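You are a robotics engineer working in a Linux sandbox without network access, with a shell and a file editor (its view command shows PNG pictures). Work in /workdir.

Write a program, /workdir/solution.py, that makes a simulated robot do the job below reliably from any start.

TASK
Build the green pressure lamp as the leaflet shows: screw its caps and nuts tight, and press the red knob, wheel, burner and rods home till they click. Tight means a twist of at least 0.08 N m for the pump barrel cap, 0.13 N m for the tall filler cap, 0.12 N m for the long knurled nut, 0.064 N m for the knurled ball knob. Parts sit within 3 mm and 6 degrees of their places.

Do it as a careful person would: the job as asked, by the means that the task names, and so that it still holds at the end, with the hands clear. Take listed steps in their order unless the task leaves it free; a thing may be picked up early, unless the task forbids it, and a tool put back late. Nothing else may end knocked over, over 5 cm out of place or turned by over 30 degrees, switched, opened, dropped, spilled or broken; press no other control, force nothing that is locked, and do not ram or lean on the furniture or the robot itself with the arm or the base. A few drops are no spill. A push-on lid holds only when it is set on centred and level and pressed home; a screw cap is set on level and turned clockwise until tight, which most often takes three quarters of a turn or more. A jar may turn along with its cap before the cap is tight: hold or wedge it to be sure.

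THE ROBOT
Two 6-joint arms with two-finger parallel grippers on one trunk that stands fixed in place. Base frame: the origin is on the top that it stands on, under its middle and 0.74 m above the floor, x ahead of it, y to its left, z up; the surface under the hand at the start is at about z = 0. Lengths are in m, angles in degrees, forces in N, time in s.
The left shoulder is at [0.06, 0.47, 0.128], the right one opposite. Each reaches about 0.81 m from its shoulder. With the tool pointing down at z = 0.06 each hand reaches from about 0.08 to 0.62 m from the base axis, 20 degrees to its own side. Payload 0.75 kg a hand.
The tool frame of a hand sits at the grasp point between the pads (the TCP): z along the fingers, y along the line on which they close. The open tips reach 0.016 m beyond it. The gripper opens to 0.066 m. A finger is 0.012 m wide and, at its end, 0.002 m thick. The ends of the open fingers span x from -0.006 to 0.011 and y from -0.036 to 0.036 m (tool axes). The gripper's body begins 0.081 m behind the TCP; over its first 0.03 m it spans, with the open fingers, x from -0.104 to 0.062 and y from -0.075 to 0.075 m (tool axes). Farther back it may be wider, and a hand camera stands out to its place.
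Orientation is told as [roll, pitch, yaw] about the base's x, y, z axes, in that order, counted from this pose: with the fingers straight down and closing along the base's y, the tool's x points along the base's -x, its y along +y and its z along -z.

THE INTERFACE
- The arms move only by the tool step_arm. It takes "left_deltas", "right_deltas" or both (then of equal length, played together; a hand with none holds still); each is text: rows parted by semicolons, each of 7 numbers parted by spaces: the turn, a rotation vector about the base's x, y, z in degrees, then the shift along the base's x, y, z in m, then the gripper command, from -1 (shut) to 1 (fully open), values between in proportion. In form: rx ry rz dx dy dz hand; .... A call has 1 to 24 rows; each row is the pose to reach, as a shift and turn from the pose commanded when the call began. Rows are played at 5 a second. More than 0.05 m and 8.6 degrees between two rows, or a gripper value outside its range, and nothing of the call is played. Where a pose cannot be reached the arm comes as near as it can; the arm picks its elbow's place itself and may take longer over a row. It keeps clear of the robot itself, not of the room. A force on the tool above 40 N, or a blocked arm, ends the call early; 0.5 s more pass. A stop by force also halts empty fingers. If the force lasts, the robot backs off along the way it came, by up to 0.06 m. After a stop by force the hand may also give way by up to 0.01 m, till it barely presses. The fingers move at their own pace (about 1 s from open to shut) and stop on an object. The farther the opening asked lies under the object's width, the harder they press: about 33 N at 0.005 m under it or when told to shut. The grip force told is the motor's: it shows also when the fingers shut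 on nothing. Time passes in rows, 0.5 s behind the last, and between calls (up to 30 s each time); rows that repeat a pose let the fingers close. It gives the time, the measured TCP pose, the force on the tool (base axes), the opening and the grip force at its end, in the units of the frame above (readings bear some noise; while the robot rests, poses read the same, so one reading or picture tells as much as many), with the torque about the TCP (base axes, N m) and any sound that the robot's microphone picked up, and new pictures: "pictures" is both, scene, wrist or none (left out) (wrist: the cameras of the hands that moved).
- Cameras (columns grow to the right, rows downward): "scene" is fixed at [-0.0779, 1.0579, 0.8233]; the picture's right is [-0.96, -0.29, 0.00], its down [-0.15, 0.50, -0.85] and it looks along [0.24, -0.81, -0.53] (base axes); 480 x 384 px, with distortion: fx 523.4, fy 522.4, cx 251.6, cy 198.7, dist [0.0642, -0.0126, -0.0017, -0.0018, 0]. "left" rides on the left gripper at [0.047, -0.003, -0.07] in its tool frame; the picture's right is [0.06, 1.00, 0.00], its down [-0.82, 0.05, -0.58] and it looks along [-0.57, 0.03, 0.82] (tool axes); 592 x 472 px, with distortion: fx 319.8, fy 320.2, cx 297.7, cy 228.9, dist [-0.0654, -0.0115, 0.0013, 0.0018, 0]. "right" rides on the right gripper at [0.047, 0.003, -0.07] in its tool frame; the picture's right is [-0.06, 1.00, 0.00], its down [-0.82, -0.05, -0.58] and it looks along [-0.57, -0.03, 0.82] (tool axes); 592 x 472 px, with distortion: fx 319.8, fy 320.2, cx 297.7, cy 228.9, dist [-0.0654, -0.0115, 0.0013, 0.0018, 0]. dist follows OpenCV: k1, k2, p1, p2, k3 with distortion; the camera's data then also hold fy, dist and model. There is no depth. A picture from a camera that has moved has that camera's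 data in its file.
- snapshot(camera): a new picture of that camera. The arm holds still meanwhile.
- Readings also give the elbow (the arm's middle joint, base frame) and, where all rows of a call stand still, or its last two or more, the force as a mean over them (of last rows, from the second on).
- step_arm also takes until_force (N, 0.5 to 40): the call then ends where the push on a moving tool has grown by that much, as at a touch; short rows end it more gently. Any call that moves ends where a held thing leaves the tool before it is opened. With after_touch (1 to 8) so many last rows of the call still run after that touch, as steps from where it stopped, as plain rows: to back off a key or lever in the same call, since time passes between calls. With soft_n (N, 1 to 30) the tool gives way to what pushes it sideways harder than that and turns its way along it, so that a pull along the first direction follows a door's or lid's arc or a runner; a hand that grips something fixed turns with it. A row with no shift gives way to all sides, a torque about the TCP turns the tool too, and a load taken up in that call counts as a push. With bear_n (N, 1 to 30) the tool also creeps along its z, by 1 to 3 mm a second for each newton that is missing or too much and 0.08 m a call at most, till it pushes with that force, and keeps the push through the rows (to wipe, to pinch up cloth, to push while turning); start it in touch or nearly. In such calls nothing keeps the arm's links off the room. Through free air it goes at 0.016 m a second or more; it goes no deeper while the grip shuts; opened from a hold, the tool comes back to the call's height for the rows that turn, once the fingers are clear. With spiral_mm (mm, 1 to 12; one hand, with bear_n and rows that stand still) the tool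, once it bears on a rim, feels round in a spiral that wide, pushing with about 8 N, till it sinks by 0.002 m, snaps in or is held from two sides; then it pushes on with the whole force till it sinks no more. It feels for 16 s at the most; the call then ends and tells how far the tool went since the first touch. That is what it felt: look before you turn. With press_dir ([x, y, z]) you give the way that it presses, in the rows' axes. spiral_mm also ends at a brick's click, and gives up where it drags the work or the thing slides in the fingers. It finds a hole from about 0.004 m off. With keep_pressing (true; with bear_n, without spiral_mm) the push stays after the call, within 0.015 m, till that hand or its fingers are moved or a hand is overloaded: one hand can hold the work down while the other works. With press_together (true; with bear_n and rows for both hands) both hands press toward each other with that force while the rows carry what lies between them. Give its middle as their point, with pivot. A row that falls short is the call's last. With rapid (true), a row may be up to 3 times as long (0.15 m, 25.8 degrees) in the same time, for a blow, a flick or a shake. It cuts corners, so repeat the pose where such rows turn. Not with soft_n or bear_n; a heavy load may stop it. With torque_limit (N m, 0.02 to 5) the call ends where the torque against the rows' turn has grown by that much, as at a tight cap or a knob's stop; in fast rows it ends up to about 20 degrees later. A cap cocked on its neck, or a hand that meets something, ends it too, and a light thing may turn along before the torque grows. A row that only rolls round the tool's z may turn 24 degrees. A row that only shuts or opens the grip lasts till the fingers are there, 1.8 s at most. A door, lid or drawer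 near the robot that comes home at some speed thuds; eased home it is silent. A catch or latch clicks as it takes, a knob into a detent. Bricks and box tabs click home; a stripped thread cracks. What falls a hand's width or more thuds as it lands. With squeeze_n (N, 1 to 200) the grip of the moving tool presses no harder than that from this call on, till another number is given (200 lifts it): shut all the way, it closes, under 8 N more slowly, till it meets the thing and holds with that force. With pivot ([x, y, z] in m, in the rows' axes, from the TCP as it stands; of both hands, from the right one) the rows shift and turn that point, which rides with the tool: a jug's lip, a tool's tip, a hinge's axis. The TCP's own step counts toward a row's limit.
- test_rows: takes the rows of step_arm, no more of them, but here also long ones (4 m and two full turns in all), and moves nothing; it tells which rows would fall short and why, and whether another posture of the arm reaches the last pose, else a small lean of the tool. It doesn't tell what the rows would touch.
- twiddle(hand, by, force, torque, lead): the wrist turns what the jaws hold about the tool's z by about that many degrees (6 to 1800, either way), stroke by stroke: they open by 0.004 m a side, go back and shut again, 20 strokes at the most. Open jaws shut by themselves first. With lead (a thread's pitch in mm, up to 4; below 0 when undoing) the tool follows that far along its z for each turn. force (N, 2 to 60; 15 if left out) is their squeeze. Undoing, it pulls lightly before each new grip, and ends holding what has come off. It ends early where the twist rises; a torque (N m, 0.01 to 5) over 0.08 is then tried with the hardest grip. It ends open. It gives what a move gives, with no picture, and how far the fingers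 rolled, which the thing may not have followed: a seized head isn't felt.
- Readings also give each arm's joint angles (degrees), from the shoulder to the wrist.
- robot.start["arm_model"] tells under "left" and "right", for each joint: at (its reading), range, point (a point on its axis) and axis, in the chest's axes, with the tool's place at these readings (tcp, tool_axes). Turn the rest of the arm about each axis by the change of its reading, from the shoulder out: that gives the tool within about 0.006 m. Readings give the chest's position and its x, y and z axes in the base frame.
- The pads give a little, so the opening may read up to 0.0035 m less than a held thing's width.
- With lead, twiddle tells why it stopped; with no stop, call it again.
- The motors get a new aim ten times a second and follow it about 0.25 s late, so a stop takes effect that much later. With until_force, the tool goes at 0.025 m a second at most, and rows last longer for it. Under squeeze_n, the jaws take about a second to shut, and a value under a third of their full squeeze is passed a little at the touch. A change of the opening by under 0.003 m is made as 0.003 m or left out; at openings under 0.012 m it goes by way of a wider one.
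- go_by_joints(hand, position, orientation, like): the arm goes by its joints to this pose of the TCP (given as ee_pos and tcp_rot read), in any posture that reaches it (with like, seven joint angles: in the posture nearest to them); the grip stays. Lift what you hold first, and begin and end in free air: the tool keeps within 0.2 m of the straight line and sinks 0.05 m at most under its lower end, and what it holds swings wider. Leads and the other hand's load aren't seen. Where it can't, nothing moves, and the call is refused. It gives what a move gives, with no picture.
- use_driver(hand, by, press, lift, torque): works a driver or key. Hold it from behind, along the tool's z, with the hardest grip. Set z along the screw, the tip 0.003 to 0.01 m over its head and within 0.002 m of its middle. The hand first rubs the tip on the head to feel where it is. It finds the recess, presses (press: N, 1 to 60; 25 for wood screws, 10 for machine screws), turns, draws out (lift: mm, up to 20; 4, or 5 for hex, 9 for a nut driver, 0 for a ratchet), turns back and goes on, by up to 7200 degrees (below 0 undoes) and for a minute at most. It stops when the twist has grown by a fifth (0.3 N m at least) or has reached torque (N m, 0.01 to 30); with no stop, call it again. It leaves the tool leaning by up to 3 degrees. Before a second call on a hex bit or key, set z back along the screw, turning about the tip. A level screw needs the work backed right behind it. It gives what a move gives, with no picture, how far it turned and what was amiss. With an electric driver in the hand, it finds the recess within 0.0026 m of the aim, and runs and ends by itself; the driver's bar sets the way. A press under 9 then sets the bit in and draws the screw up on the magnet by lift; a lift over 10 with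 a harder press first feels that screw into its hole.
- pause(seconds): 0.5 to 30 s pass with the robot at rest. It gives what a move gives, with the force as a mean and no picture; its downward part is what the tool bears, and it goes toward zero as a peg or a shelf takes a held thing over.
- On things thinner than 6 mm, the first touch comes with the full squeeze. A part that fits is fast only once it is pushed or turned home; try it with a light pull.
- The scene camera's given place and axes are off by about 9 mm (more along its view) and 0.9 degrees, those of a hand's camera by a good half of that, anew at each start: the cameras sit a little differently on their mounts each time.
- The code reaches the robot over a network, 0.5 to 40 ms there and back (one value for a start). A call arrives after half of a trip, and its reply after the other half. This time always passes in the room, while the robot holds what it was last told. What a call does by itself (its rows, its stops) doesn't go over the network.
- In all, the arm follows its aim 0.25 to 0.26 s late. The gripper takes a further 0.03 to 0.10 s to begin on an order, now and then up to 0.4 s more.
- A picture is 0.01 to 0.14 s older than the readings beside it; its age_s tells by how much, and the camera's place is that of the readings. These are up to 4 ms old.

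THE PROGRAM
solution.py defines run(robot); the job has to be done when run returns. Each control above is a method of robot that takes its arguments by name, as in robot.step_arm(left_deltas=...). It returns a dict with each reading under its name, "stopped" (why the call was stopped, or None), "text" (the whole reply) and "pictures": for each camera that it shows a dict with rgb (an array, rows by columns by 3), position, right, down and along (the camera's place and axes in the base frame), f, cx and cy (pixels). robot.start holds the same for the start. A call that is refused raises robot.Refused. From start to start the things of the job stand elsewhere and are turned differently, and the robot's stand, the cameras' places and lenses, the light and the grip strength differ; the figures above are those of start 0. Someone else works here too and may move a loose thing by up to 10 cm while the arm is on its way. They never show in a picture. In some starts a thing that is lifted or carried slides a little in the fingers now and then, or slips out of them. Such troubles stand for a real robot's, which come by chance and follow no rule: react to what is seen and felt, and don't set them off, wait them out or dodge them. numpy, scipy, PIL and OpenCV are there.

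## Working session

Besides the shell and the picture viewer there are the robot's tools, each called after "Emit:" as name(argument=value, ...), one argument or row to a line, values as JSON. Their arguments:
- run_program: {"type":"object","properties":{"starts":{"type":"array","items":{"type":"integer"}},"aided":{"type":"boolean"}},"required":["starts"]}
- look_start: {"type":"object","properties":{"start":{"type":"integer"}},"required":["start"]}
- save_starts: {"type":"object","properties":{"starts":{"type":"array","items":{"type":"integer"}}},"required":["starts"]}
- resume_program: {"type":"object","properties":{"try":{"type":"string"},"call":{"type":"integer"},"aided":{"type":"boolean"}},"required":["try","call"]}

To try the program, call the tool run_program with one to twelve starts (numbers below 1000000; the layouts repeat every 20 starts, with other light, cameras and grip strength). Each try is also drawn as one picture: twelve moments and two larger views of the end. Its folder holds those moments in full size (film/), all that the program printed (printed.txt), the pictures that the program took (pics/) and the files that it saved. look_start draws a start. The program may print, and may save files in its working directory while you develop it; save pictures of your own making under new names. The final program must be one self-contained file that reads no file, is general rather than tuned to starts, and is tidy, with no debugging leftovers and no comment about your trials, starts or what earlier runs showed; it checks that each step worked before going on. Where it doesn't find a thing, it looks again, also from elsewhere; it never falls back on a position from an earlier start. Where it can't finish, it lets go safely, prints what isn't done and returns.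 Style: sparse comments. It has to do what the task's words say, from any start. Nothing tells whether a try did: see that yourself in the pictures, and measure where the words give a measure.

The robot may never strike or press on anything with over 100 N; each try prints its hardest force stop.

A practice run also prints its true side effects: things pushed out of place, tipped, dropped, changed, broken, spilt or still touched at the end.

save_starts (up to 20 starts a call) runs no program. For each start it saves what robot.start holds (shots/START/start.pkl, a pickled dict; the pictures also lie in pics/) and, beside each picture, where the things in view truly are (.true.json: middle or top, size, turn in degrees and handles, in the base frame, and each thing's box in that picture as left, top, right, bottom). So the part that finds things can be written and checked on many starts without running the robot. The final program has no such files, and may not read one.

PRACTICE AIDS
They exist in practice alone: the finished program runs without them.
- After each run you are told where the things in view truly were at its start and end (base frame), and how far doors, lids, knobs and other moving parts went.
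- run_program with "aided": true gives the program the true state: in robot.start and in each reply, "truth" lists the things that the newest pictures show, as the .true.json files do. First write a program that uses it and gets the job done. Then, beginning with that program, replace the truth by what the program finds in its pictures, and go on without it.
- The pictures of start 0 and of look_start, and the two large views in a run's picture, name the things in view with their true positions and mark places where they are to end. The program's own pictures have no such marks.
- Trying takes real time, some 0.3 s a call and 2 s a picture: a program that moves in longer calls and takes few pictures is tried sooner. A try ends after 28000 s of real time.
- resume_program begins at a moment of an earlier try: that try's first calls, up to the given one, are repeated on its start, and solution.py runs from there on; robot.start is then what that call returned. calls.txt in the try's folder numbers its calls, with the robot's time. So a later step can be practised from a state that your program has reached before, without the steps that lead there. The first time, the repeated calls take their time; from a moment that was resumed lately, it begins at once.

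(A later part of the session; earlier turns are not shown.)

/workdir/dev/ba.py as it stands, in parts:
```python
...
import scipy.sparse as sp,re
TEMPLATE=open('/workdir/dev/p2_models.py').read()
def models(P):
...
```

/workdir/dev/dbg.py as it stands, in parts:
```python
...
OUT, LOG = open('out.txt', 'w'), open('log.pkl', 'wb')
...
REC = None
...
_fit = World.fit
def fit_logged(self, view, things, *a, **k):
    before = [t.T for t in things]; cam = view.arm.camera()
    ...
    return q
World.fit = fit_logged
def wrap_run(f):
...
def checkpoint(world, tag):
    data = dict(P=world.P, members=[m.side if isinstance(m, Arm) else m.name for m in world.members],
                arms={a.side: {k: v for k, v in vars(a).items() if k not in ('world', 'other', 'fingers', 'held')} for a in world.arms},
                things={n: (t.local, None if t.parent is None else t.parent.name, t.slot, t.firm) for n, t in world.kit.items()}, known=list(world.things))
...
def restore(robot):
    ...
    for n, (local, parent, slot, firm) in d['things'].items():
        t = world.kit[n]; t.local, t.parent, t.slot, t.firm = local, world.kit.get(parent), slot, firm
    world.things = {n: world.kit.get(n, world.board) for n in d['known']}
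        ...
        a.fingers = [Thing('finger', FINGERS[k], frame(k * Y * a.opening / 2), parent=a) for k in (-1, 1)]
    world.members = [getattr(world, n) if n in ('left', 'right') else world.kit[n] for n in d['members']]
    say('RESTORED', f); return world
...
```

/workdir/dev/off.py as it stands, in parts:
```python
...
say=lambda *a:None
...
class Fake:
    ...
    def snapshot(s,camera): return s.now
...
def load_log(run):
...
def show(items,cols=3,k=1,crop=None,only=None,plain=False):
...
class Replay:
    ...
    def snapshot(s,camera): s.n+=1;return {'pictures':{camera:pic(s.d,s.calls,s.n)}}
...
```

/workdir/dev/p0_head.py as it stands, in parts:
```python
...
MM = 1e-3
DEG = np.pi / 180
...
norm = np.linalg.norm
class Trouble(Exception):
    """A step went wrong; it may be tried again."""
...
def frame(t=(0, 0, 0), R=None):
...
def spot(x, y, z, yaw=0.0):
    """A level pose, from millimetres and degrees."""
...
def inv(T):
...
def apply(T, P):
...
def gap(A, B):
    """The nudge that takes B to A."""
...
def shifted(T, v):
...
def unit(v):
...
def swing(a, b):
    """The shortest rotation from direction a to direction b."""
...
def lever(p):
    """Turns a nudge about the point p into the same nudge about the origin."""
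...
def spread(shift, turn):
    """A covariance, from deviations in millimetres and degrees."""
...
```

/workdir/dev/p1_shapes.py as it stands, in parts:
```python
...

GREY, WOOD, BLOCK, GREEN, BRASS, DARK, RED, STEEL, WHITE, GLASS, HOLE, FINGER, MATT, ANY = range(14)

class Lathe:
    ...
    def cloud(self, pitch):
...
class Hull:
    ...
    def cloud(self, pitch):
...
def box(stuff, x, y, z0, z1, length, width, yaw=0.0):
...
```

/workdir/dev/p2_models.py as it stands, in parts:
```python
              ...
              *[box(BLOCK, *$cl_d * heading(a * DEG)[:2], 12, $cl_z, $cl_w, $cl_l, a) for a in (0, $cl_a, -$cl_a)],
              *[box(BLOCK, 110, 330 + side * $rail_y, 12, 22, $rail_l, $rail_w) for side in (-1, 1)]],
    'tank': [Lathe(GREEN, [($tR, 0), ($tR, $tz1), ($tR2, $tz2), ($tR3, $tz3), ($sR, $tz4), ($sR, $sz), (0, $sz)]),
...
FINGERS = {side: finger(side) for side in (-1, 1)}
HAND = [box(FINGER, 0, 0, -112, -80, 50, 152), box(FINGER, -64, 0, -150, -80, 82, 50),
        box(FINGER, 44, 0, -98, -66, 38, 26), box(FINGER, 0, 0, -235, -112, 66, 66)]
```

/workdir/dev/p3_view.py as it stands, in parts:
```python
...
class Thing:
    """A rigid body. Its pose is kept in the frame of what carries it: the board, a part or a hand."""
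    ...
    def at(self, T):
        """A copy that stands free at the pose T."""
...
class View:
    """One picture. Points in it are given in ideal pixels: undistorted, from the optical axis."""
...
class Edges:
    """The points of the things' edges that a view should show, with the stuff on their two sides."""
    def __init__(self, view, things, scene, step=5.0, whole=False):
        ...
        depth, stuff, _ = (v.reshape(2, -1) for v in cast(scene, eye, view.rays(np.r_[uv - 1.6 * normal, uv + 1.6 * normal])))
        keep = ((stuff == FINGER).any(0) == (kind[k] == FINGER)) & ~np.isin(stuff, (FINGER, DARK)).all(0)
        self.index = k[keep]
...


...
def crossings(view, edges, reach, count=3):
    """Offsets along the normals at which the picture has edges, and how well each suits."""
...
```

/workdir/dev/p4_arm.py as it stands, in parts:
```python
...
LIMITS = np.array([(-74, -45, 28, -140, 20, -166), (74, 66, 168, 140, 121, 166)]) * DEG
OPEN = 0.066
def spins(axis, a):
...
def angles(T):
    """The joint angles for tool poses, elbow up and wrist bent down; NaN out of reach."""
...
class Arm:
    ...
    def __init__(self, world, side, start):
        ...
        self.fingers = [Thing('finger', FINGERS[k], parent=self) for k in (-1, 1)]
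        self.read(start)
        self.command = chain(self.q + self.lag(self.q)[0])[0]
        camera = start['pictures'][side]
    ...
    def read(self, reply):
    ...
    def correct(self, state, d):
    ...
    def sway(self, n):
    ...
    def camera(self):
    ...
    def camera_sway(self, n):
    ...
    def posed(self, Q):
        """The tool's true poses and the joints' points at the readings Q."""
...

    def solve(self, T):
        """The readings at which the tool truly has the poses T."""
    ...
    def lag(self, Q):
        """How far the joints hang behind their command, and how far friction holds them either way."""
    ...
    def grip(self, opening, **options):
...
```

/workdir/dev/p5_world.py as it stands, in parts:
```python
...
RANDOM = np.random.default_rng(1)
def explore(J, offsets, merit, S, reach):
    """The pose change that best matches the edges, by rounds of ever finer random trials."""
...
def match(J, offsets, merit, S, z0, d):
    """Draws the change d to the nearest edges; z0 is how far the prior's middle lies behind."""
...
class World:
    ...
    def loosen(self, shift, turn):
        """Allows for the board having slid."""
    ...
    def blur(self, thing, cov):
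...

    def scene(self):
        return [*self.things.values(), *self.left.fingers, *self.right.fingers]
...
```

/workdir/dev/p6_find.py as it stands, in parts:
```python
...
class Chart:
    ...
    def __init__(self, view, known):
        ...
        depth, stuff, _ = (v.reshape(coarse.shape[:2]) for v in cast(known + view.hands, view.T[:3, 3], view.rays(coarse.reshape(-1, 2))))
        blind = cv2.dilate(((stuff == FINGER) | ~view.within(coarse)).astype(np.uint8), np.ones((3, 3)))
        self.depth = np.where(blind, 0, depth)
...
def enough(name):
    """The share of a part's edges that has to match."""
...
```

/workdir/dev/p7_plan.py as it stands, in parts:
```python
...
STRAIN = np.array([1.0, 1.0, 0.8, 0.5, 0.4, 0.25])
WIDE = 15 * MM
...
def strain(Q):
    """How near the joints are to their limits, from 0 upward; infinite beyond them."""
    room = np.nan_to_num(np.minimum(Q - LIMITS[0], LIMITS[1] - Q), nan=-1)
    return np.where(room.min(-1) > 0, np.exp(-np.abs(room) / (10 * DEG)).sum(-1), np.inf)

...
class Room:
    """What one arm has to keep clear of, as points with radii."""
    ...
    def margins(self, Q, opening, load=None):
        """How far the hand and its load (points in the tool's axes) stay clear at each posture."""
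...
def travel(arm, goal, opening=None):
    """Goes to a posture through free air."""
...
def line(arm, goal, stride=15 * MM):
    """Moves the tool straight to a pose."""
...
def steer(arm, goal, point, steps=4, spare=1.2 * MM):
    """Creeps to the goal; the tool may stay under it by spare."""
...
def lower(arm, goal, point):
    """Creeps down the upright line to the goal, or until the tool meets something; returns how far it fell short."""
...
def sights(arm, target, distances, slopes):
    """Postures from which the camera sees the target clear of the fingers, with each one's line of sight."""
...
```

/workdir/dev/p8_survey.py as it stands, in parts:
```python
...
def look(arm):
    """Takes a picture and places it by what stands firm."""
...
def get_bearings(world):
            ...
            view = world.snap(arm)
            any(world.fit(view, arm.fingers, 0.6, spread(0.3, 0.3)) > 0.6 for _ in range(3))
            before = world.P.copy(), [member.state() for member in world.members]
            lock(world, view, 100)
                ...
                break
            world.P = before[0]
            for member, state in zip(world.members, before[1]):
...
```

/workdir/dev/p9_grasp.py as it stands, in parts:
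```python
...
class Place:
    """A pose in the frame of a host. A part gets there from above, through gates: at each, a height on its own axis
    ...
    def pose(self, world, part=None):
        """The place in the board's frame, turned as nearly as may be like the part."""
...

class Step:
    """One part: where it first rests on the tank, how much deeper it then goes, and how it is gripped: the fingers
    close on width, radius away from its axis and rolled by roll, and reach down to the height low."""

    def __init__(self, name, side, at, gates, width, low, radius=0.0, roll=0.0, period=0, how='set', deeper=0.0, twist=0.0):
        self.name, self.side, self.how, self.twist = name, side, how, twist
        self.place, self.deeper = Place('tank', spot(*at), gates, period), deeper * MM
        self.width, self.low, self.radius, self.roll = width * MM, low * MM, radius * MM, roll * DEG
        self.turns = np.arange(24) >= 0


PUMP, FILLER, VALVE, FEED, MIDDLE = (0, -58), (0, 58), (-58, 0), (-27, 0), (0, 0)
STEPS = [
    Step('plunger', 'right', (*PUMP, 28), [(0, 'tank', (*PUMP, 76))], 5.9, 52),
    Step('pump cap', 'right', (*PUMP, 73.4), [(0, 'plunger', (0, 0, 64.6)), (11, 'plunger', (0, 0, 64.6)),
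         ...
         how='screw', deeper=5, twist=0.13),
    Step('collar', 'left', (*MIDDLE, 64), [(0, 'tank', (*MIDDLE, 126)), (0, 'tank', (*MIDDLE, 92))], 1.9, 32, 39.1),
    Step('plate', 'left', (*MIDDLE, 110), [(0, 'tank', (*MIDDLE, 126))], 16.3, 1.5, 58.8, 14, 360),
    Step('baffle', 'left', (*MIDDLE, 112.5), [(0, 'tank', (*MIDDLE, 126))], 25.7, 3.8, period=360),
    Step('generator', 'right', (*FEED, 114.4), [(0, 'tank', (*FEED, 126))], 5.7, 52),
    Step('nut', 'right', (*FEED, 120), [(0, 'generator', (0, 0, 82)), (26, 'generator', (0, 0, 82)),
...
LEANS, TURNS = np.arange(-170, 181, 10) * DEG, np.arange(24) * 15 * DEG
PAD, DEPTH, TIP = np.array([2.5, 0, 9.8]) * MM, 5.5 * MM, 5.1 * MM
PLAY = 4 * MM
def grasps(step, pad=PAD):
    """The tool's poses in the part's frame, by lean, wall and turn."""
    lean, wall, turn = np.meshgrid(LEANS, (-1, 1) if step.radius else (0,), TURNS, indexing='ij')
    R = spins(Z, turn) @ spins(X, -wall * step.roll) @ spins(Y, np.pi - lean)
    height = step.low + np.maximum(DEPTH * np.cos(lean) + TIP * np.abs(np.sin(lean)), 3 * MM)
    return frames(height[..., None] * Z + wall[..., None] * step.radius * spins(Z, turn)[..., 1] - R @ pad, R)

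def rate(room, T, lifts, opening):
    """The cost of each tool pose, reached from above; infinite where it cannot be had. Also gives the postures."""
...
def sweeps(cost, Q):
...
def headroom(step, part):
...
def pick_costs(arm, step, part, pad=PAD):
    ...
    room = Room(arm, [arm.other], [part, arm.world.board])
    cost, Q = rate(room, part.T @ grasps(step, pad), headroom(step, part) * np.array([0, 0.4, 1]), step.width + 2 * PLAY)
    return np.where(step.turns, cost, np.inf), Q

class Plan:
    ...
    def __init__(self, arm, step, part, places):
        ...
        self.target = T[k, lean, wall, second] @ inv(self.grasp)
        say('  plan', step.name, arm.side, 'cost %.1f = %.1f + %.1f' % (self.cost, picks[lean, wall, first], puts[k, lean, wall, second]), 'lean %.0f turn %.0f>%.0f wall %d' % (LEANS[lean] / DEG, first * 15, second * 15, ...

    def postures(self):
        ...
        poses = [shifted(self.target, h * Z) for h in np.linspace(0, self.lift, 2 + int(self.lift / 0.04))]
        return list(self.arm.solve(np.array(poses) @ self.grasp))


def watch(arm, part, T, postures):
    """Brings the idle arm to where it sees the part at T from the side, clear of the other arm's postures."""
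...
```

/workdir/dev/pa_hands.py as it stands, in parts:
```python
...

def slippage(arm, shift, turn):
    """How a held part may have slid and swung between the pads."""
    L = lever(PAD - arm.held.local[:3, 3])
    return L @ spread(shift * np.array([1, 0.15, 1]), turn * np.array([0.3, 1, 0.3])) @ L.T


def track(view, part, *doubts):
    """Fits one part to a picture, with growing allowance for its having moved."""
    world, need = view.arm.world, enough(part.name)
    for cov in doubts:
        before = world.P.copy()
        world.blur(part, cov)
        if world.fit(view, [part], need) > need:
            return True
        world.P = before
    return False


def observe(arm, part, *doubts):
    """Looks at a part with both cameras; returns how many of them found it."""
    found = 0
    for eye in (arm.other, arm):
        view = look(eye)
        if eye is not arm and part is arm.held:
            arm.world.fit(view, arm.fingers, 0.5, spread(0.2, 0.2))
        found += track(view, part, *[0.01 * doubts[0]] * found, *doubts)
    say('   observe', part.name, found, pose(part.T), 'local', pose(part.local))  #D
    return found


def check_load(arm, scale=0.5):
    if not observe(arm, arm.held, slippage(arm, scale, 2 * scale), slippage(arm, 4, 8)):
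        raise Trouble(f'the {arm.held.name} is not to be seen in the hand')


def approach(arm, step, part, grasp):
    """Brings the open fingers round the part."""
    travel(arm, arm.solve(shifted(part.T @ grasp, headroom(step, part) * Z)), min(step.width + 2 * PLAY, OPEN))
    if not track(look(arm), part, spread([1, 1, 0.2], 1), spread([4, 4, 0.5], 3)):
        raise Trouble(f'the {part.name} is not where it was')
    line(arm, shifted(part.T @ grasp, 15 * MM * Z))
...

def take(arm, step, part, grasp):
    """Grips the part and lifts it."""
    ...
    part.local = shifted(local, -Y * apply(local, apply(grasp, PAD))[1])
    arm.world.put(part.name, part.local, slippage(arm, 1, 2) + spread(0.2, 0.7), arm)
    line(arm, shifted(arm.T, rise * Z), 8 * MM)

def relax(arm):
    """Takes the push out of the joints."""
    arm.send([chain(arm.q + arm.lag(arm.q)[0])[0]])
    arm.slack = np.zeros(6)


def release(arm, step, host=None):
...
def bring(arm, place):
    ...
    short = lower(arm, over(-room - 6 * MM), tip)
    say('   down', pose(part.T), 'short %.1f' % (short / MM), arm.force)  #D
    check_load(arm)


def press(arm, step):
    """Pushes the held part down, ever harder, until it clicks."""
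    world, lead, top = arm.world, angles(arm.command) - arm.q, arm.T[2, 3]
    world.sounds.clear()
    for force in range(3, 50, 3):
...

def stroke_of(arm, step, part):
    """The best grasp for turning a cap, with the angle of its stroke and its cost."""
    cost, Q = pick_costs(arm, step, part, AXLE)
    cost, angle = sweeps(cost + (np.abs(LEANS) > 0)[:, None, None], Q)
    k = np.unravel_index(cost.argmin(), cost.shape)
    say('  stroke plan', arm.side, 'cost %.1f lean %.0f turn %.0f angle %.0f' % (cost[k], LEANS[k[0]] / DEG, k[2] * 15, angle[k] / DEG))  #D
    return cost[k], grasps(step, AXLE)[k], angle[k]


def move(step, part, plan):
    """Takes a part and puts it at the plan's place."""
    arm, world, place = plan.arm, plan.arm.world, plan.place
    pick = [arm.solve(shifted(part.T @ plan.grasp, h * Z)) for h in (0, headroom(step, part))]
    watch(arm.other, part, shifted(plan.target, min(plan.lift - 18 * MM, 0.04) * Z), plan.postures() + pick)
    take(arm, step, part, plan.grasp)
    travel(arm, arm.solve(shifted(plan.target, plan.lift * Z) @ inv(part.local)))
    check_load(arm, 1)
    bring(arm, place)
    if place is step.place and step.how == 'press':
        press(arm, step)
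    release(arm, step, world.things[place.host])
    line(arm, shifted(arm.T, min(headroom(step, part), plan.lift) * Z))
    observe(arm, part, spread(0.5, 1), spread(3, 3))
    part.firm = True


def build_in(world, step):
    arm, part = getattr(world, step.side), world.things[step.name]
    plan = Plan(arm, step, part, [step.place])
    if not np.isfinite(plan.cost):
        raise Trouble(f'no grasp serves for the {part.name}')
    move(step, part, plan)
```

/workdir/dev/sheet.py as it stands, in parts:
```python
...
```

View /tmp/a.png

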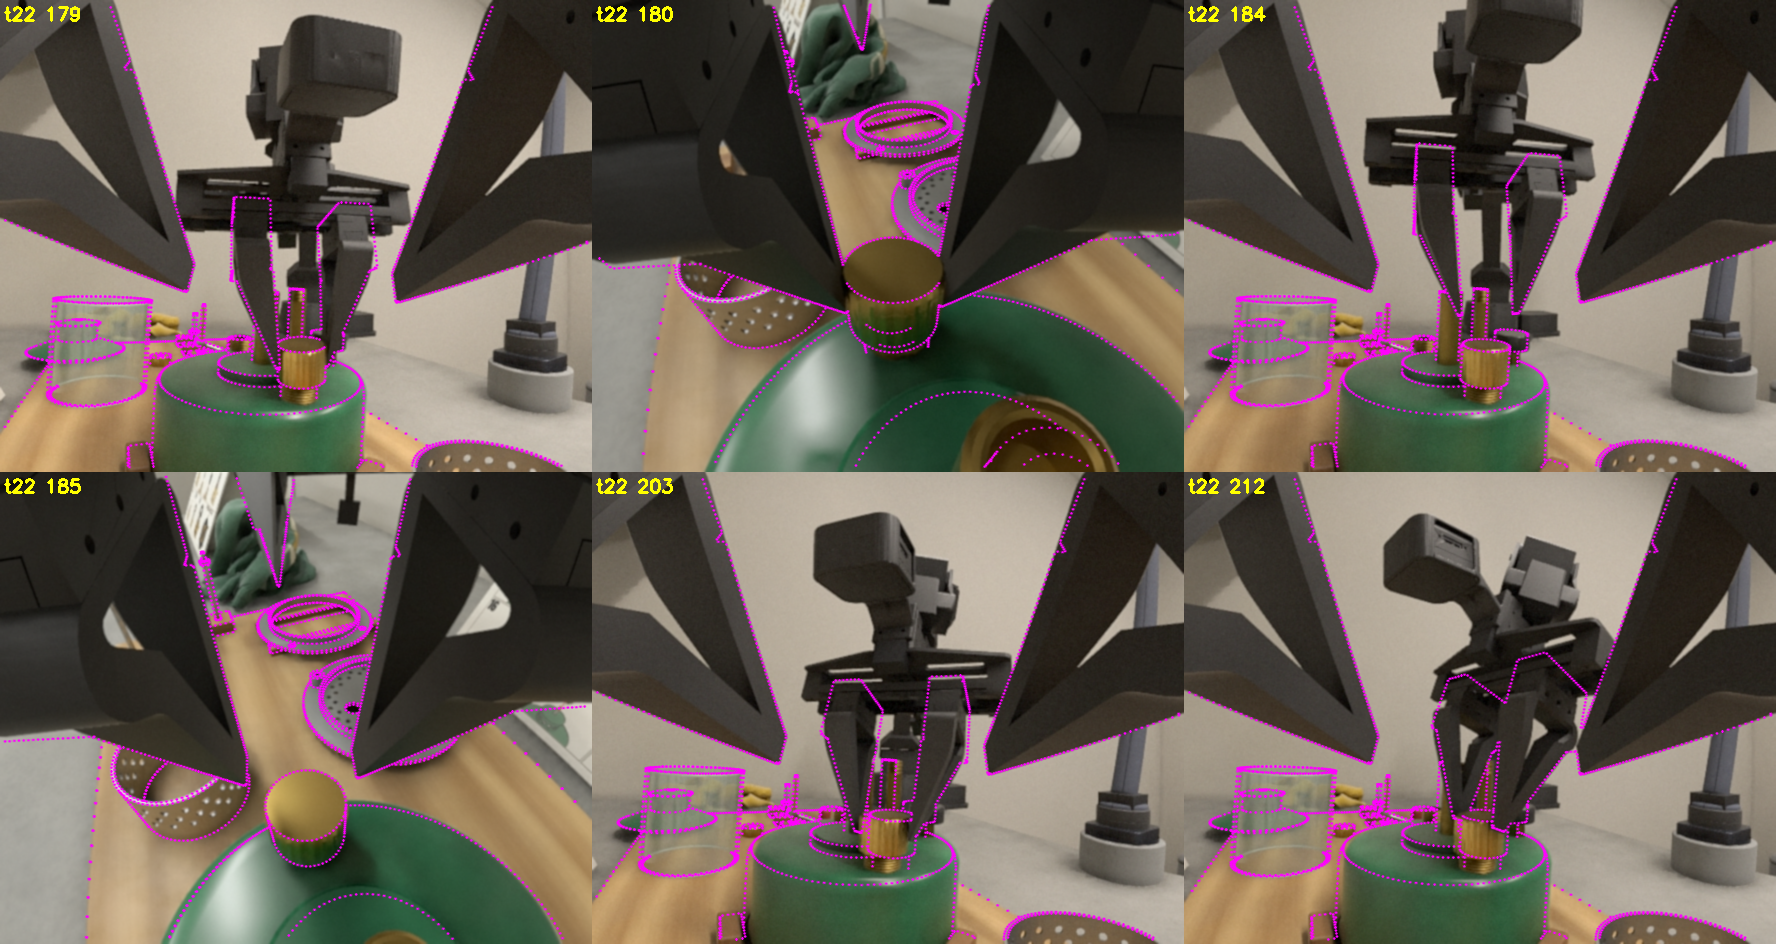

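```bash
cd /workdir/runs; for s in 28 24 25 26; do echo == $s; sed -n '/STEP plate/,$p' 011_start$s/out.txt | grep -E "plan|at grasp|gripped|observe|gate|down" | cut -c1-130; done
```

```text
== 28
99/105   plan plate left cost 1.8 = 0.7 + 1.0 lean -10 turn 15>15 wall 1 [-56.32  22.21  78.41 -14.61  69.37 -61.08]
113/118    at grasp (-0.6 -0.8 1.5|0.5 0.1 -0.0)
114/119    gripped opening 2.0 [-1.   1.3  2.1]
    move(step, part, plan)
    take(arm, step, part, plan.grasp)
== 24
98/106   plan plate left cost 1.8 = 0.7 + 1.1 lean 0 turn 15>15 wall 1 [-57.09  34.52  56.5   -7.34  75.36 -70.03]
111/118    at grasp (0.6 0.8 1.4|0.4 0.8 -0.0)
112/119    gripped opening 16.8 [-1.8  1.6  3.8]
116/124    observe plate 1 (-0.4 -0.6 156.9|-3.1 0.2 0.2) local (1.8 -56.5 27.7|22.6 -176.3 17.4)
121/127    observe plate 1 (0.2 -0.4 147.3|0.5 0.1 0.2) local (1.7 -56.6 27.7|22.5 -176.4 17.3)
126/130    observe plate 1 (0.5 -0.7 141.2|0.2 0.3 -0.3) local (1.7 -56.6 27.7|22.5 -176.4 17.3)
130/133    gate 0 (-0.1 0.2 140.3|-0.0 0.5 -0.3) off [-0.26  0.18  2.23]
143/143    down (-0.3 -0.9 121.5|-1.2 0.1 -0.3) short 5.4 [  4.6 -10.5   9. ]
145/143    observe plate 1 (1.3 -0.7 125.7|-7.5 -2.0 0.7) local (0.1 -57.7 23.6|-21.3 178.5 -7.3)
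150/148    observe plate 1 (1.2 -0.6 122.0|-0.2 -0.3 0.5) local (1.1 -0.6 109.9|-0.2 -0.3 0.5)
150/148   plan baffle left cost 5.0 = 1.5 + 3.5 lean 30 turn 270>270 wall 0 [-54.92  39.16  51.09 -21.21  65.19  40.81]
163/166    at grasp (0.3 0.6 0.1|0.3 -0.0 -0.2)
164/168    gripped opening 24.2 [ 1.2 -0.2  6.7]
168/175    observe baffle 1 (-0.3 -1.3 155.3|-0.1 0.0 0.5) local (8.1 0.0 19.3|-110.7 -110.6 29.7)
173/177    observe baffle 1 (0.4 1.2 144.7|0.3 0.3 -0.5) local (8.1 0.0 19.3|-110.6 -110.5 29.8)
178/180    observe baffle 1 (0.1 0.9 140.5|0.2 0.0 0.5) local (8.1 0.0 19.3|-110.7 -110.4 29.8)
182/183    gate 0 (2.3 -0.8 140.7|-0.5 -0.6 0.4) off [ 2.17 -0.81  2.62]
195/194    down (0.3 -0.0 125.1|-2.1 -0.5 0.4) short 6.5 [  6.9 -10.3   9.6]
197/194    observe baffle 1 (0.2 0.2 125.3|-1.8 -0.2 0.4) local (8.2 -0.1 18.9|-110.6 -110.0 29.7)
202/197    observe baffle 1 (-0.3 0.3 125.2|-0.1 0.2 0.2) local (-0.4 0.3 113.2|-0.1 0.2 0.2)
202/197   plan generator right cost 0.8 = 0.3 + 0.5 lean -10 turn 15>300 wall 0 [ 49.03  18.88  70.94  14.44  85.21 108.6 ]
215/214    at grasp (-0.5 -0.4 1.3|-0.5 0.1 0.2)
216/214    gripped opening 4.6 [-0.1  0.   4.7]
220/220    observe generator 2 (-26.8 0.5 156.4|0.4 0.4 -75.3) local (-6.8 0.0 65.1|-21.8 168.8 -1.6)
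225/223    observe generator 2 (-27.8 -0.2 145.9|-0.4 -0.0 -75.4) local (-6.7 -0.0 65.0|-21.8 168.9 -1.6)
230/225    observe generator 2 (-27.2 0.2 142.1|0.3 0.0 -75.3) local (-6.5 0.1 64.9|-21.8 168.8 -1.7)
234/228    gate 0 (-27.1 -0.4 140.6|0.4 0.0 -75.2) off [-0.22 -0.35  2.52]
242/235    down (-26.4 0.2 128.7|1.6 0.3 -75.7) short 8.3 [ 4.5  5.3 11. ]
244/235    observe generator 2 (-26.3 0.3 128.7|1.8 0.4 -75.7) local (-6.5 0.2 65.0|-21.8 169.0 -1.9)
249/237    observe generator 2 (-22.0 1.8 128.8|-0.0 -1.3 -75.7) local (-22.1 1.8 116.7|-0.0 -1.4 -75.6)
== 25
94/101   plan plate left cost 1.6 = 0.6 + 1.0 lean -10 turn 30>30 wall 1 [-60.93  32.4   60.09  -5.8   88.19 -88.74]
107/115    at grasp (0.1 0.5 0.8|-0.2 -0.7 0.2)
108/116    gripped opening 1.9 [-0.5  1.1  7.3]
112/121    observe plate 2 (-3.7 -1.1 150.4|2.2 1.9 -3.7) local (3.6 -51.4 21.7|-49.1 164.9 -7.6)
117/124    observe plate 2 (0.2 0.4 147.7|0.3 -0.1 -0.0) local (3.8 -51.4 21.8|-49.4 164.8 -7.9)
121/126    observe plate 2 (0.4 0.0 142.4|0.0 0.1 0.0) local (3.8 -51.4 21.8|-49.5 164.7 -8.0)
125/129    gate 0 (-0.4 -0.8 138.3|-0.4 0.3 0.2) off [-0.61 -0.78  0.13]
135/137    down (-0.1 -0.2 123.9|-2.8 -0.4 0.1) short 7.8 [ 5.5 -8.3 11.8]
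137/137    observe plate 2 (0.3 -0.2 126.7|-5.2 -2.4 0.2) local (4.2 -51.7 19.0|-49.4 163.6 -3.6)
142/141    observe plate 2 (0.0 -0.1 122.4|0.2 -0.1 -0.0) local (-0.1 0.0 110.2|0.2 -0.2 -0.0)
142/141   plan baffle left cost 3.1 = 0.9 + 2.2 lean 10 turn 315>315 wall 0 [-66.03  38.12  49.57   7.55  83.58 -19.47]
155/155    at grasp (1.0 -0.1 1.0|-0.5 0.0 0.2)
156/156    gripped opening 25.0 [1.  0.2 6.7]
160/161    observe baffle 1 (1.5 -0.7 156.7|0.0 0.2 0.0) local (3.0 -0.1 19.0|-65.4 -157.4 4.9)
165/164    observe baffle 1 (-0.1 0.5 148.1|0.3 0.2 0.3) local (3.1 -0.1 19.0|-65.5 -157.3 5.1)
169/165    observe baffle 1 (-0.0 -0.2 142.5|-0.2 -0.1 -0.5) local (3.1 -0.1 19.0|-65.5 -157.4 5.1)
173/169    gate 0 (-0.4 0.2 139.9|-0.1 -0.2 0.2) off [-0.51  0.3   1.78]
182/176    down (0.7 -0.5 125.6|-1.6 -0.4 -0.1) short 6.9 [  5.8 -12.1   9.8]
184/176    observe baffle 1 (0.6 -0.3 125.3|-0.4 0.3 0.2) local (3.3 -0.1 18.9|-65.5 -156.2 6.4)
189/180    observe baffle 1 (0.5 0.2 125.3|0.2 0.4 0.3) local (0.4 0.3 113.2|0.2 0.3 0.3)
189/180   plan generator right cost 1.0 = 0.3 + 0.7 lean 10 turn 150>105 wall 0 [ 59.26  22.98  64.61   7.83  87.47 -42.94]
201/196    at grasp (1.0 -0.5 2.1|-0.3 -0.0 0.1)
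202/198    gripped opening 4.6 [-1.3 -0.4  1.5]
206/203    observe generator 2 (-26.4 -0.1 154.7|0.4 1.2 -45.0) local (10.5 0.2 65.1|171.0 -45.8 -13.2)
211/206    observe generator 2 (-27.2 -0.6 145.6|-0.3 0.0 -44.9) local (10.5 0.2 65.0|171.1 -45.8 -13.2)
216/208    observe generator 2 (-26.9 0.7 144.0|-0.0 0.1 -45.0) local (10.6 0.1 65.2|171.0 -45.8 -13.5)
220/211    gate 0 (-27.4 -0.5 138.4|-0.2 0.1 -44.9) off [-0.51 -0.42  0.18]
229/218    down (-26.5 0.4 128.7|1.6 0.5 -44.8) short 8.0 [ 4.   6.7 10.2]
231/218    observe generator 2 (-26.6 -0.1 128.6|1.2 0.2 -44.8) local (11.1 0.2 65.2|170.8 -45.7 -14.2)
236/221    observe generator 2 (-26.8 -0.5 128.5|-0.1 -0.1 -44.7) local (-26.9 -0.5 116.2|-0.1 -0.2 -44.7)
== 26
99/105   plan plate left cost 1.3 = 0.5 + 0.8 lean -10 turn 45>45 wall 1 [ -57.11   33.13   58.45   -9.62   84.15 -100.  ]
112/121    at grasp (-0.1 0.6 0.7|0.1 0.5 -0.1)
113/122    gripped opening 14.9 [ 1.8 -1.1  9.8]
117/128    observe plate 2 (-0.4 0.4 155.5|0.4 0.4 -0.7) local (2.2 -57.9 19.4|-66.6 157.1 -6.8)
122/130    observe plate 2 (-0.2 0.4 145.7|0.1 0.4 -0.2) local (2.2 -57.8 19.6|-66.7 157.2 -6.6)
127/132    observe plate 2 (0.4 -0.0 142.3|-0.0 0.1 0.3) local (2.2 -57.8 19.7|-66.8 157.1 -6.7)
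131/135    gate 0 (-0.8 -0.5 139.6|-0.2 -0.3 0.4) off [-1.05 -0.27  1.42]
142/144    down (0.1 -0.8 124.3|-2.7 -0.5 0.0) short 8.2 [ 4.7 -9.5  9.8]
144/144    observe plate 2 (0.3 -0.7 124.6|-2.2 -1.2 -0.0) local (2.1 -57.8 19.4|-66.6 156.3 -7.0)
149/148    observe plate 2 (-0.1 0.1 122.5|0.3 0.0 0.3) local (-0.3 0.3 110.3|0.3 -0.1 0.3)
149/148   plan baffle left cost 3.8 = 1.6 + 2.2 lean -20 turn 150>150 wall 0 [-63.68  33.94  58.55  11.62  68.98 145.93]
163/166    at grasp (-0.3 0.5 1.5|0.3 -0.1 0.2)
164/167    gripped opening 25.1 [ 0.8 -1.1  6.7]
    move(step, part, plan)
    travel(arm, arm.solve(shifted(plan.target, plan.lift * Z) @ inv(part.local)))
```

View /workdir/runs/011_start26/film.png

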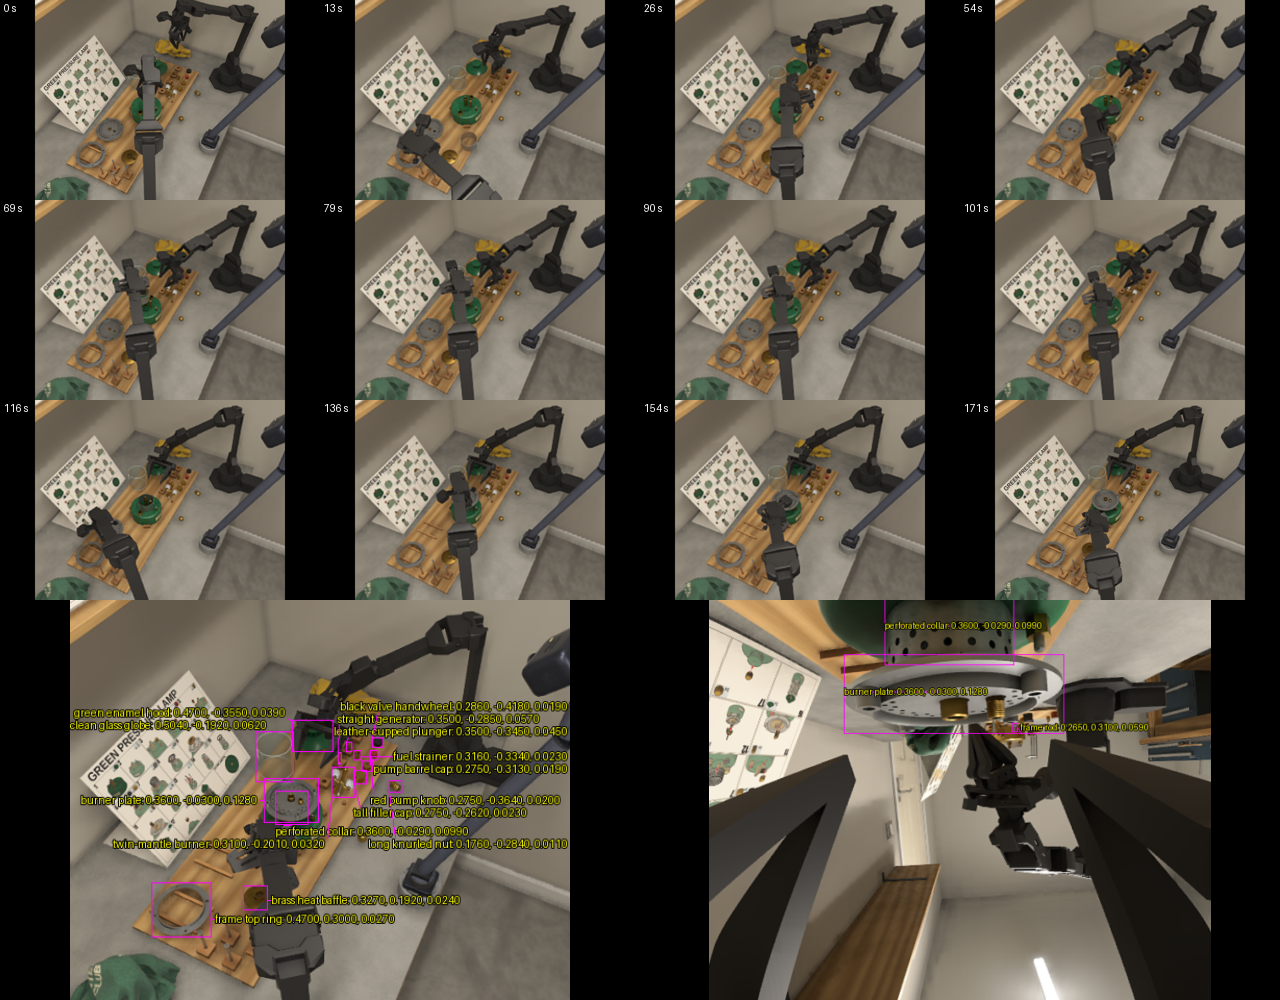

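```bash
cd /workdir/dev; python - <<'E'
def sub(f,a,b,n=1):
    s=open(f).read(); assert s.count(a)>=1,(f,a); open(f,'w').write(s.replace(a,b) if n==0 else s.replace(a,b,n))
def between(f,a,b,new):
    s=open(f).read(); i=s.index(a); j=s.index(b,i) if b else len(s); open(f,'w').write(s[:i]+new+s[j:])
sub('p1_shapes.py','HOLE, FINGER, MATT, ANY = range(14)','HOLE, FINGER, MATT, BODY, ANY = range(15)')
sub('p2_models.py',"*[box(BLOCK, 110, 330 + side * $rail_y, 12, 22, $rail_l, $rail_w) for side in (-1, 1)]],",
"""*[box(BLOCK, x, y + side * 0.205 * length, 12, 22, length, $rail_w)
                for x, y, length in ((110, 330, 127), (110, 175, 127), (-55, 262, 70)) for side in (-1, 1)]],""")
between('p2_models.py','HAND = [',None,"""HAND = [box(BODY, 0, 0, -112, -80, 50, 152), box(BODY, -64, 0, -150, -80, 82, 50),
        box(BODY, 44, 0, -98, -66, 38, 26), box(BODY, 0, 0, -235, -112, 66, 66)]
FOREARM = [box(BODY, 0, 0, -30, 320, 56, 70)]
""")
sub('p3_view.py',"~np.isin(stuff, (FINGER, DARK)).all(0)","~np.isin(stuff, (FINGER, DARK, BODY)).all(0)")
sub('p4_arm.py',"        self.read(start)\n","        self.body, self.forearm = Thing('hand', HAND, parent=self), Thing('forearm', FOREARM)\n        self.read(start)\n")
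sub('p4_arm.py',"    def solve(self, T):","""    def bulk(self, q, opening):
        \"\"\"The fingers, hand and forearm at a posture, as things that hide others.\"\"\"
        T, joints = self.posed(q)
        fingers = [thing.at(T @ frame(k * Y * opening / 2)) for thing, k in zip(self.fingers, (-1, 1))]
        return [*fingers, self.body.at(T), self.forearm.at(frame(joints[2], swing(Z, unit(joints[3] - joints[2]))))]

    def solve(self, T):""")
between('p5_world.py','    def scene(self):',None,'''    def jostle(self, shift):
        """Allows for the tank having turned and slid between its cleats, and the board with it."""
        self.blur(self.things['tank'], spread([shift, shift, 0], [0, 0, shift]))
        self.loosen(0.3 * shift, 0.05 * shift)

    def save(self):
        return self.P.copy(), [member.state() for member in self.members]

    def load(self, saved):
        self.P = saved[0].copy()
        for member, state in zip(self.members, saved[1]):
            member.correct(state, np.zeros(len(self.P))[member.slot])

    def scene(self, eye):
        return [*self.things.values(), *self.left.fingers, *self.right.fingers, *eye.other.bulk(eye.other.q, 0)[2:]]

    def snap(self, arm):
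        arm.view = view = View(self.robot.snapshot(camera=arm.side)['pictures'][arm.side], arm.camera(), arm.wood)
        view.arm, view.placed, arm.wood = arm, True, view.wood
        return view

    def register(self, view, things=None, need=0.42):
        """Fits the picture to what stands firm, with growing allowance for errors."""
        things = things or [t for t in self.things.values() if t.firm]
        before = self.save()
        for doubt in (0, 0.1, 0.2, 0.4, 0.4, 0.7):
            self.P[view.arm.slot, view.arm.slot] += doubt ** 2 * view.arm.UNKNOWN
            self.loosen(20 * doubt, 2 * doubt)
            self.jostle(10 * doubt)
            if self.fit([view], things, need + 0.1 * doubt) > need + 0.1 * doubt:
                return True
            self.load(before)
        return False

    def fit(self, views, things, need=0.0, floor=spread(0.1, 0.1)):
        """Fits the things' edges to the pictures. Returns the share that matched; under need, nothing changes."""
        n, before = len(self.P), self.save()
        dx, share = np.zeros(n), 0.0
        for turn in range(4):
            blocks, A, seen = [], [], []
            for view in views:
                view.T, eye = view.arm.camera(), view.arm.camera_sway(n)
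                edges = Edges(view, things, self.scene(view.arm), 6.0 if len(things) > 2 else 4.0)
                seen += [(view, edges)] * (len(edges.P) > 0)
                for i in np.unique(edges.owner):
                    P, g = edges.P[edges.owner == i], edges.push[edges.owner == i]
                    blocks.append(np.c_[g, np.cross(P - P.mean(0), g)])
                    A.append(lever(-P.mean(0)) @ (things[i].sway(n) - eye))
            if sum(len(block) for block in blocks) < 12:
                share = 0.0
                break
            J, A = block_diag(*blocks), np.vstack(A)
            S, z0 = A @ self.P @ A.T + np.kron(np.eye(len(blocks)), floor), A @ dx
            if turn == 0:
                doubt = np.percentile(np.sqrt(((J @ S) * J).sum(1)), 90)
            reach = int(np.clip(2.5 * doubt + 2.5, 3, 45))
            offsets, merit = (np.vstack(v) for v in zip(*[crossings(*pair, reach, 3 if reach < 10 else 6) for pair in seen]))
            d = np.zeros(len(S))
            if doubt > 1.3:
                near = np.linalg.inv(np.linalg.inv(S) + (turn > 0) * J.T @ J / len(J) / (0.5 * doubt) ** 2)
                d = explore(J, offsets, merit, near, reach)
            d, pull, H, hits = match(J, offsets, merit, S, z0, d)
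            dx, share = self.P @ A.T @ pull, hits.mean()
            for member, state in zip(self.members, before[1]):
                member.correct(state, dx[member.slot])
            doubt = min(doubt, np.percentile(np.abs(J @ d), 90)) / 4
            if doubt < 0.5:
                break
        if share <= need:
            self.load(before)
        else:
            K = self.P @ A.T
            self.P = self.P - K @ np.linalg.solve(np.eye(len(S)) + H @ S, H @ K.T)
            self.P = (self.P + self.P.T) / 2
        for view in views:
            view.T, other = view.arm.camera(), view.arm.other
            view.hands = view.arm.bulk(view.arm.q, view.arm.opening)[:2] + other.bulk(other.q, other.opening)
        self.count = [len(edges.P) for _, edges in seen]  #D
        return share
''')
sub('p6_find.py',"blind = cv2.dilate(((stuff == FINGER) |","blind = cv2.dilate((np.isin(stuff, (FINGER, BODY)) |")
sub('p8_survey.py',"world.fit(view, arm.fingers, 0.6","world.fit([view], arm.fingers, 0.6")
sub('p8_survey.py',"before = world.P.copy(), [member.state() for member in world.members]","before = world.save()")
between('p8_survey.py',"            world.P = before[0]","        else:\n            raise","            world.load(before)\n")
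sub('p7_plan.py','''np.exp(-np.abs(room) / (10 * DEG)).sum(-1), np.inf)''','''np.exp(-np.abs(room) / (10 * DEG)).sum(-1) + stretch, np.inf)''')
sub('p7_plan.py','''    return np.where(room.min(-1) > 0,''','''    stretch = 5 * np.exp(-np.abs(Q[..., 2] - LIMITS[0, 2]) / (13 * DEG))
    return np.where(room.min(-1) > 0,''')
# grasp file
f='p9_grasp.py'
between(f,'class Step:','PUMP, FILLER','''class Step:
    """One part: where it first rests on the tank, how much deeper it then goes, and how it is gripped: the fingers
    close on width, radius away from its axis, and reach down to the height low."""

    def __init__(self, name, at, gates, width, low, radius=0.0, period=0, how='set', deeper=0.0, twist=0.0):
        self.name, self.how, self.twist = name, how, twist
        self.place, self.deeper = Place('tank', spot(*at), gates, period), deeper * MM
        self.width, self.low, self.radius = width * MM, low * MM, radius * MM


''')
s=open(f).read().replace("'right', (","(").replace("'left', (","(").replace("16.3, 1.5, 58.8, 14, 360)","2.3, 3.8, 51.8, 360)").replace("(*MIDDLE, 112.5), [(0, 'tank'","(*MIDDLE, 113), [(0, 'tank'").replace("(*FEED, 114.4)","(*FEED, 116)")
s=s.replace(" @ spins(X, -wall * step.roll)","").replace("spins(Z, turn)[..., 1] - R @ pad","R[..., 1] - R @ pad")
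s=s.replace("""    cost, Q = rate(room, part.T @ grasps(step, pad), headroom(step, part) * np.array([0, 0.4, 1]), step.width + 2 * PLAY)
    return np.where(step.turns, cost, np.inf), Q""","""    return rate(room, part.T @ grasps(step, pad), headroom(step, part) * np.array([0, 0.4, 1]), step.width + 2 * PLAY)""")
open(f,'w').write(s)
between(f,'def watch(',None,'''def watch(arm, part, T, opening, postures):
    """Brings the idle arm to where it best sees the part at T, clear of the other arm's postures."""
    worker, ghost = arm.other, part.at(T)
    scene = [t for t in arm.world.things.values() if t is not part] + [ghost] + worker.bulk(postures[0], opening)
    target = apply(T, part.cloud.mean(0) * 0.7)

    def insight(eye, q, hiding):
        view = copy.copy(eye.view)
        view.T = eye.posed(q)[0] @ eye.mount
        edges = Edges(view, [ghost], hiding, 6.0)
        J = np.c_[edges.push, np.cross(edges.P - T[:3, 3], edges.push)]
        return J.T @ J * 15 / (len(J) + 40)

    known = np.linalg.inv(spread(2, 4)) + 0.1 * insight(worker, postures[0], scene[:-2])
    Q, lines, far, roll = sights(arm, target, np.array([0.14, 0.18, 0.24, 0.33]) + part.sizes.max() / 2, (14, 26, 38, 52))
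    Q, far, roll = np.r_[Q, [arm.q]], np.r_[far, 0], np.r_[roll, 0]
    cost = 0.1 * np.abs(roll) + 0.3 * strain(Q) + 0.1 * norm((Q - arm.q) * STRAIN, axis=1)
    room, tried = Room(arm, postures=postures), []
    order = np.argsort(cost + 3 * far + RANDOM.random(len(Q)))[:900]
    for k in np.array_split(order, len(order) // 30 + 1):
        for i in k[room.margins(Q[k], OPEN) > WIDE + 8 * MM] if len(tried) < 50 else ():
            doubt = np.sqrt(np.diag(np.linalg.inv(known + insight(arm, Q[i], scene + arm.bulk(Q[i], OPEN)[:2]))))
            tried.append((cost[i] + doubt[:5] @ [1 / MM, 1 / MM, 0.4 / MM, 0.4 / DEG, 0.4 / DEG], i))
    if not tried:
        raise Trouble(f'the {arm.side} arm finds no place to look from')
    say('  watch', len(tried), 'best %.2f' % min(tried)[0], 'own %.2f' % cost[min(tried)[1]], 'far %.2f' % far[min(tried)[1]])  #D
    travel(arm, Q[min(tried)[1]], OPEN)
''')
f='pa_hands.py'
between(f,'def slippage','def take(','''def slippage(arm, shift, turn):
    """How a held part may have slid and swung between the pads."""
    L = lever(PAD - arm.held.local[:3, 3])
    return L @ spread(shift * np.array([1, 0.1, 1]), turn * np.array([0.25, 1, 0.15])) @ L.T


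def track(views, part, near, far):
    """Fits one part to pictures. It is taken to have moved far only where that explains them clearly better.
    Returns whether it was seen."""
    world, need = views[0].arm.world, enough(part.name)
    before = world.save()
    best, most = before, need - 0.15
    for cov, handicap in ((near, 0.0), (0.2 * far, 0.08), (far, 0.13)):
        world.load(before)
        world.blur(part, cov)
        share = world.fit(views, [part]) - handicap
        if share > most:
            best, most = world.save(), share
        if most > need + 0.15:
            break
    world.load(best)
    return best is not before


def observe(arm, part, near, far):
    """Looks at a part with both cameras."""
    views = [look(arm.other), look(arm)]
    if part is arm.held:
        arm.world.fit(views[:1], arm.fingers, 0.45, spread(0.2, 0.2))
    found = track(views, part, near, far)
    say('   observe', part.name, found, pose(part.T), 'local', pose(part.local))  #D
    return found


def check_load(arm, scale=0.3):
    return observe(arm, arm.held, slippage(arm, scale, 1.5 * scale), slippage(arm, 5, 10))


def approach(arm, step, part, grasp):
    """Brings the open fingers round the part."""
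    travel(arm, arm.solve(shifted(part.T @ grasp, headroom(step, part) * Z)), min(step.width + 2 * PLAY, OPEN))
    if not track([look(arm)], part, spread([0.7, 0.7, 0.2], 0.7), spread([6, 6, 0.5], [2, 2, 8])):
        raise Trouble(f'the {part.name} is not where it was')
    line(arm, shifted(part.T @ grasp, 15 * MM * Z))
    track([look(arm)], part, spread(0.2, 0.2), spread([2, 2, 0.3], 1))
    steer(arm, shifted(part.T @ grasp, 10 * MM * Z), PAD, 2, 3 * MM)
    goal = shifted(part.T @ grasp, -1.2 * MM * Z)
    if lower(arm, goal, PAD) > 3.5 * MM:
        raise Trouble(f'the fingers do not get round the {part.name}')
    if arm.force[2] < 7:
        steer(arm, goal, PAD, 2)


def close(arm, step):
    arm.grip(0)
    say('   gripped', 'opening %.1f' % (arm.opening / MM), arm.force)  #D
    if not max(step.width - 4 * MM, 1 * MM) < arm.opening < step.width + 2.5 * MM:
        raise Trouble(f'the {step.name} is not between the fingers')


''')
sub(f,"slippage(arm, 1, 2) + spread(0.2, 0.7), arm)","slippage(arm, 1, 2) + spread(0.3, 0.7), arm)")
sub(f,"""short %.1f' % (short / MM), arm.force)  #D
    check_load(arm)""","""short %.1f' % (short / MM), arm.force)  #D
    relax(arm)
    world.jostle(0.7)
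    check_load(arm)""")
sub(f,"""    world, lead, top = arm.world, angles(arm.command) - arm.q, arm.T[2, 3]
""","""    middle, play = arm.lag(arm.q)
    world, lead, top = arm.world, middle - np.sign(arm.J[2]) * play * [0, 1, 1, 0, 0, 0], arm.T[2, 3]
""")
sub(f,"""    relax(arm)
    check_load(arm)


def circle""","""    relax(arm)
    world.jostle(1.5)
    check_load(arm, 1)


def circle""")
between(f,'def stroke_of',None,'''def stroke_of(arm, step, part):
    """The cost of the arm's best stroke on a cap, with its grasp and angle."""
    cost, Q = pick_costs(arm, step, part, AXLE)
    cost, angle = sweeps(cost + 3 * (np.abs(LEANS) > 0)[:, None, None], Q)
    k = np.unravel_index(cost.argmin(), cost.shape)
    say('  stroke plan', arm.side, 'cost %.1f lean %.0f turn %.0f angle %.0f' % (cost[k], LEANS[k[0]] / DEG, k[2] * 15, angle[k] / DEG), Q[k] / DEG)  #D
    return cost[k], arm, grasps(step, AXLE)[k], angle[k]


def move(step, part, plan):
    """Takes a part and puts it at the plan's place."""
    arm, world, place = plan.arm, plan.arm.world, plan.place
    pick = [arm.solve(shifted(part.T @ plan.grasp, h * Z)) for h in (0, headroom(step, part))]
    watch(arm.other, part, plan.target, step.width, plan.postures() + pick)
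    take(arm, step, part, plan.grasp)
    travel(arm, arm.solve(shifted(plan.target, plan.lift * Z) @ inv(part.local)))
    check_load(arm, 1)
    bring(arm, place)
    if place is step.place and step.how == 'press':
        press(arm, step)
    release(arm, step, world.things[place.host])
    line(arm, shifted(arm.T, min(headroom(step, part), plan.lift) * Z))
    observe(arm, part, spread(0.3, 0.5), spread(4, 4))
    part.firm = True


def build_in(world, step):
    part = world.things[step.name]
    plan = min((Plan(arm, step, part, [step.place]) for arm in world.arms), key=lambda plan: plan.cost)
    if not np.isfinite(plan.cost):
        raise Trouble(f'no grasp serves for the {part.name}')
    move(step, part, plan)
''')
sub('p9_grasp.py',"""        return list(self.arm.solve(np.array(poses) @ self.grasp))""","""        return list(self.arm.solve(np.array(poses) @ self.grasp))""")
sub('p9_grasp.py',"        say('  plan',","        if np.isfinite(self.cost): say('  plan',")
f='dbg.py'
between(f,'def fit_logged','World.fit = fit','''def fit_logged(self, views, things, *a, **k):
    before = [t.T for t in things]; cam = views[0].arm.camera()
    for view in views:
        if not hasattr(view, 'n'): view.n = REC.n
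    q = _fit(self, views, things, *a, **k)
    say('  fit', ''.join(v.arm.side[0] + str(v.n) for v in views), [t.name for t in things] if len(things) < 4 else len(things), '%.2f' % q, self.count, 'cam %.1f' % (norm(gap(cam, views[0].T)[:3]) / MM),
        ' '.join('%s %.1f' % (t.name, norm(gap(t.T, b)[:3]) / MM) for t, b in zip(things, before) if norm(gap(t.T, b)[:3]) > .5 * MM))
    note(self, views, things, q)
    return q
def note(self, views, things, q):
    for view in views: pickle.dump(('fit', view.n, dict(side=view.arm.side, T=view.arm.camera(), q=q, hand={a.side: (a.T, a.opening) for a in self.arms}, fitted=[t.name for t in things], things={n: t.T for n, t in self.things.items()})), LOG)
_track = track
def track(views, part, *a):
    r = _track(views, part, *a); note(views[0].arm.world, views, [part], r); return r
''')
sub(f,"('world', 'other', 'fingers', 'held')} for a in world.arms},","('world', 'other', 'fingers', 'held', 'body', 'forearm', 'view')} for a in world.arms},")
sub(f,"    world.members = [getattr","        a.body, a.forearm = Thing('hand', HAND, parent=a), Thing('forearm', FOREARM)\n    for a in world.arms: world.snap(a)\n    world.members = [getattr")
sub(f,"world.kit.get(parent), slot","world.kit.get(parent, world.board if parent == 'board' else None), slot")
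E
grep -n "Step(" p9_grasp.py | head -3; cat > v4.py <<'E'
from off import *
d,calls,fits=load_log('011_start25')
print([n for n in fits if n>150 and fits[n][0]['side']=='left'])
show([('011_start25',[151,159,188])],3,1,only=['board'])
E
OMP_NUM_THREADS=1 python v4.py
```

```text
43:    Step('plunger', (*PUMP, 28), [(0, 'tank', (*PUMP, 76))], 5.9, 52),
44:    Step('pump cap', (*PUMP, 73.4), [(0, 'plunger', (0, 0, 64.6)), (11, 'plunger', (0, 0, 64.6)),
46:    Step('knob', (*PUMP, 88), [(0, 'plunger', (0, 0, 64.6))], 19.6, 3.5, how='press', deeper=2.5),
[160, 165, 169, 184, 189, 205, 210, 215, 230, 235]Traceback (most recent call last):
  File "/workdir/dev/v4.py", line 4, in <module>
    show([('011_start25',[151,159,188])],3,1,only=['board'])
    ~~~~^^^^^^^^^^^^^^^^^^^^^^^^^^^^^^^^^^^^^^^^^^^^^^^^^^^^
  File "/workdir/dev/off.py", line 63, in show
    else: ims.append(pic(d,calls,n)['rgb'][::-1,::-1,::-1])
                     ~~~^^^^^^^^^^^
  File "/workdir/dev/off.py", line 44, in pic
    P=calls[n][2]['pictures'];cam=cam or list(P)[0]
                                         ~~~~~~~^^^
IndexError: list index out of range
```

```bash
cd /workdir/dev; cat > v4.py <<'E'
from off import *
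d,calls,fits=load_log('011_start25')
print([n for n in fits if n>140 and fits[n][0]['side']=='left'])
show([('011_start25',[n for n in fits if 143<n<150 and fits[n][0]['side']=='left']),('011_start21',[])],2,1,only=['board','baffle'])
E
OMP_NUM_THREADS=1 python v4.py
```

```text
[142, 145, 147, 160, 165, 169, 184, 189, 205, 210, 215, 230, 235]
```

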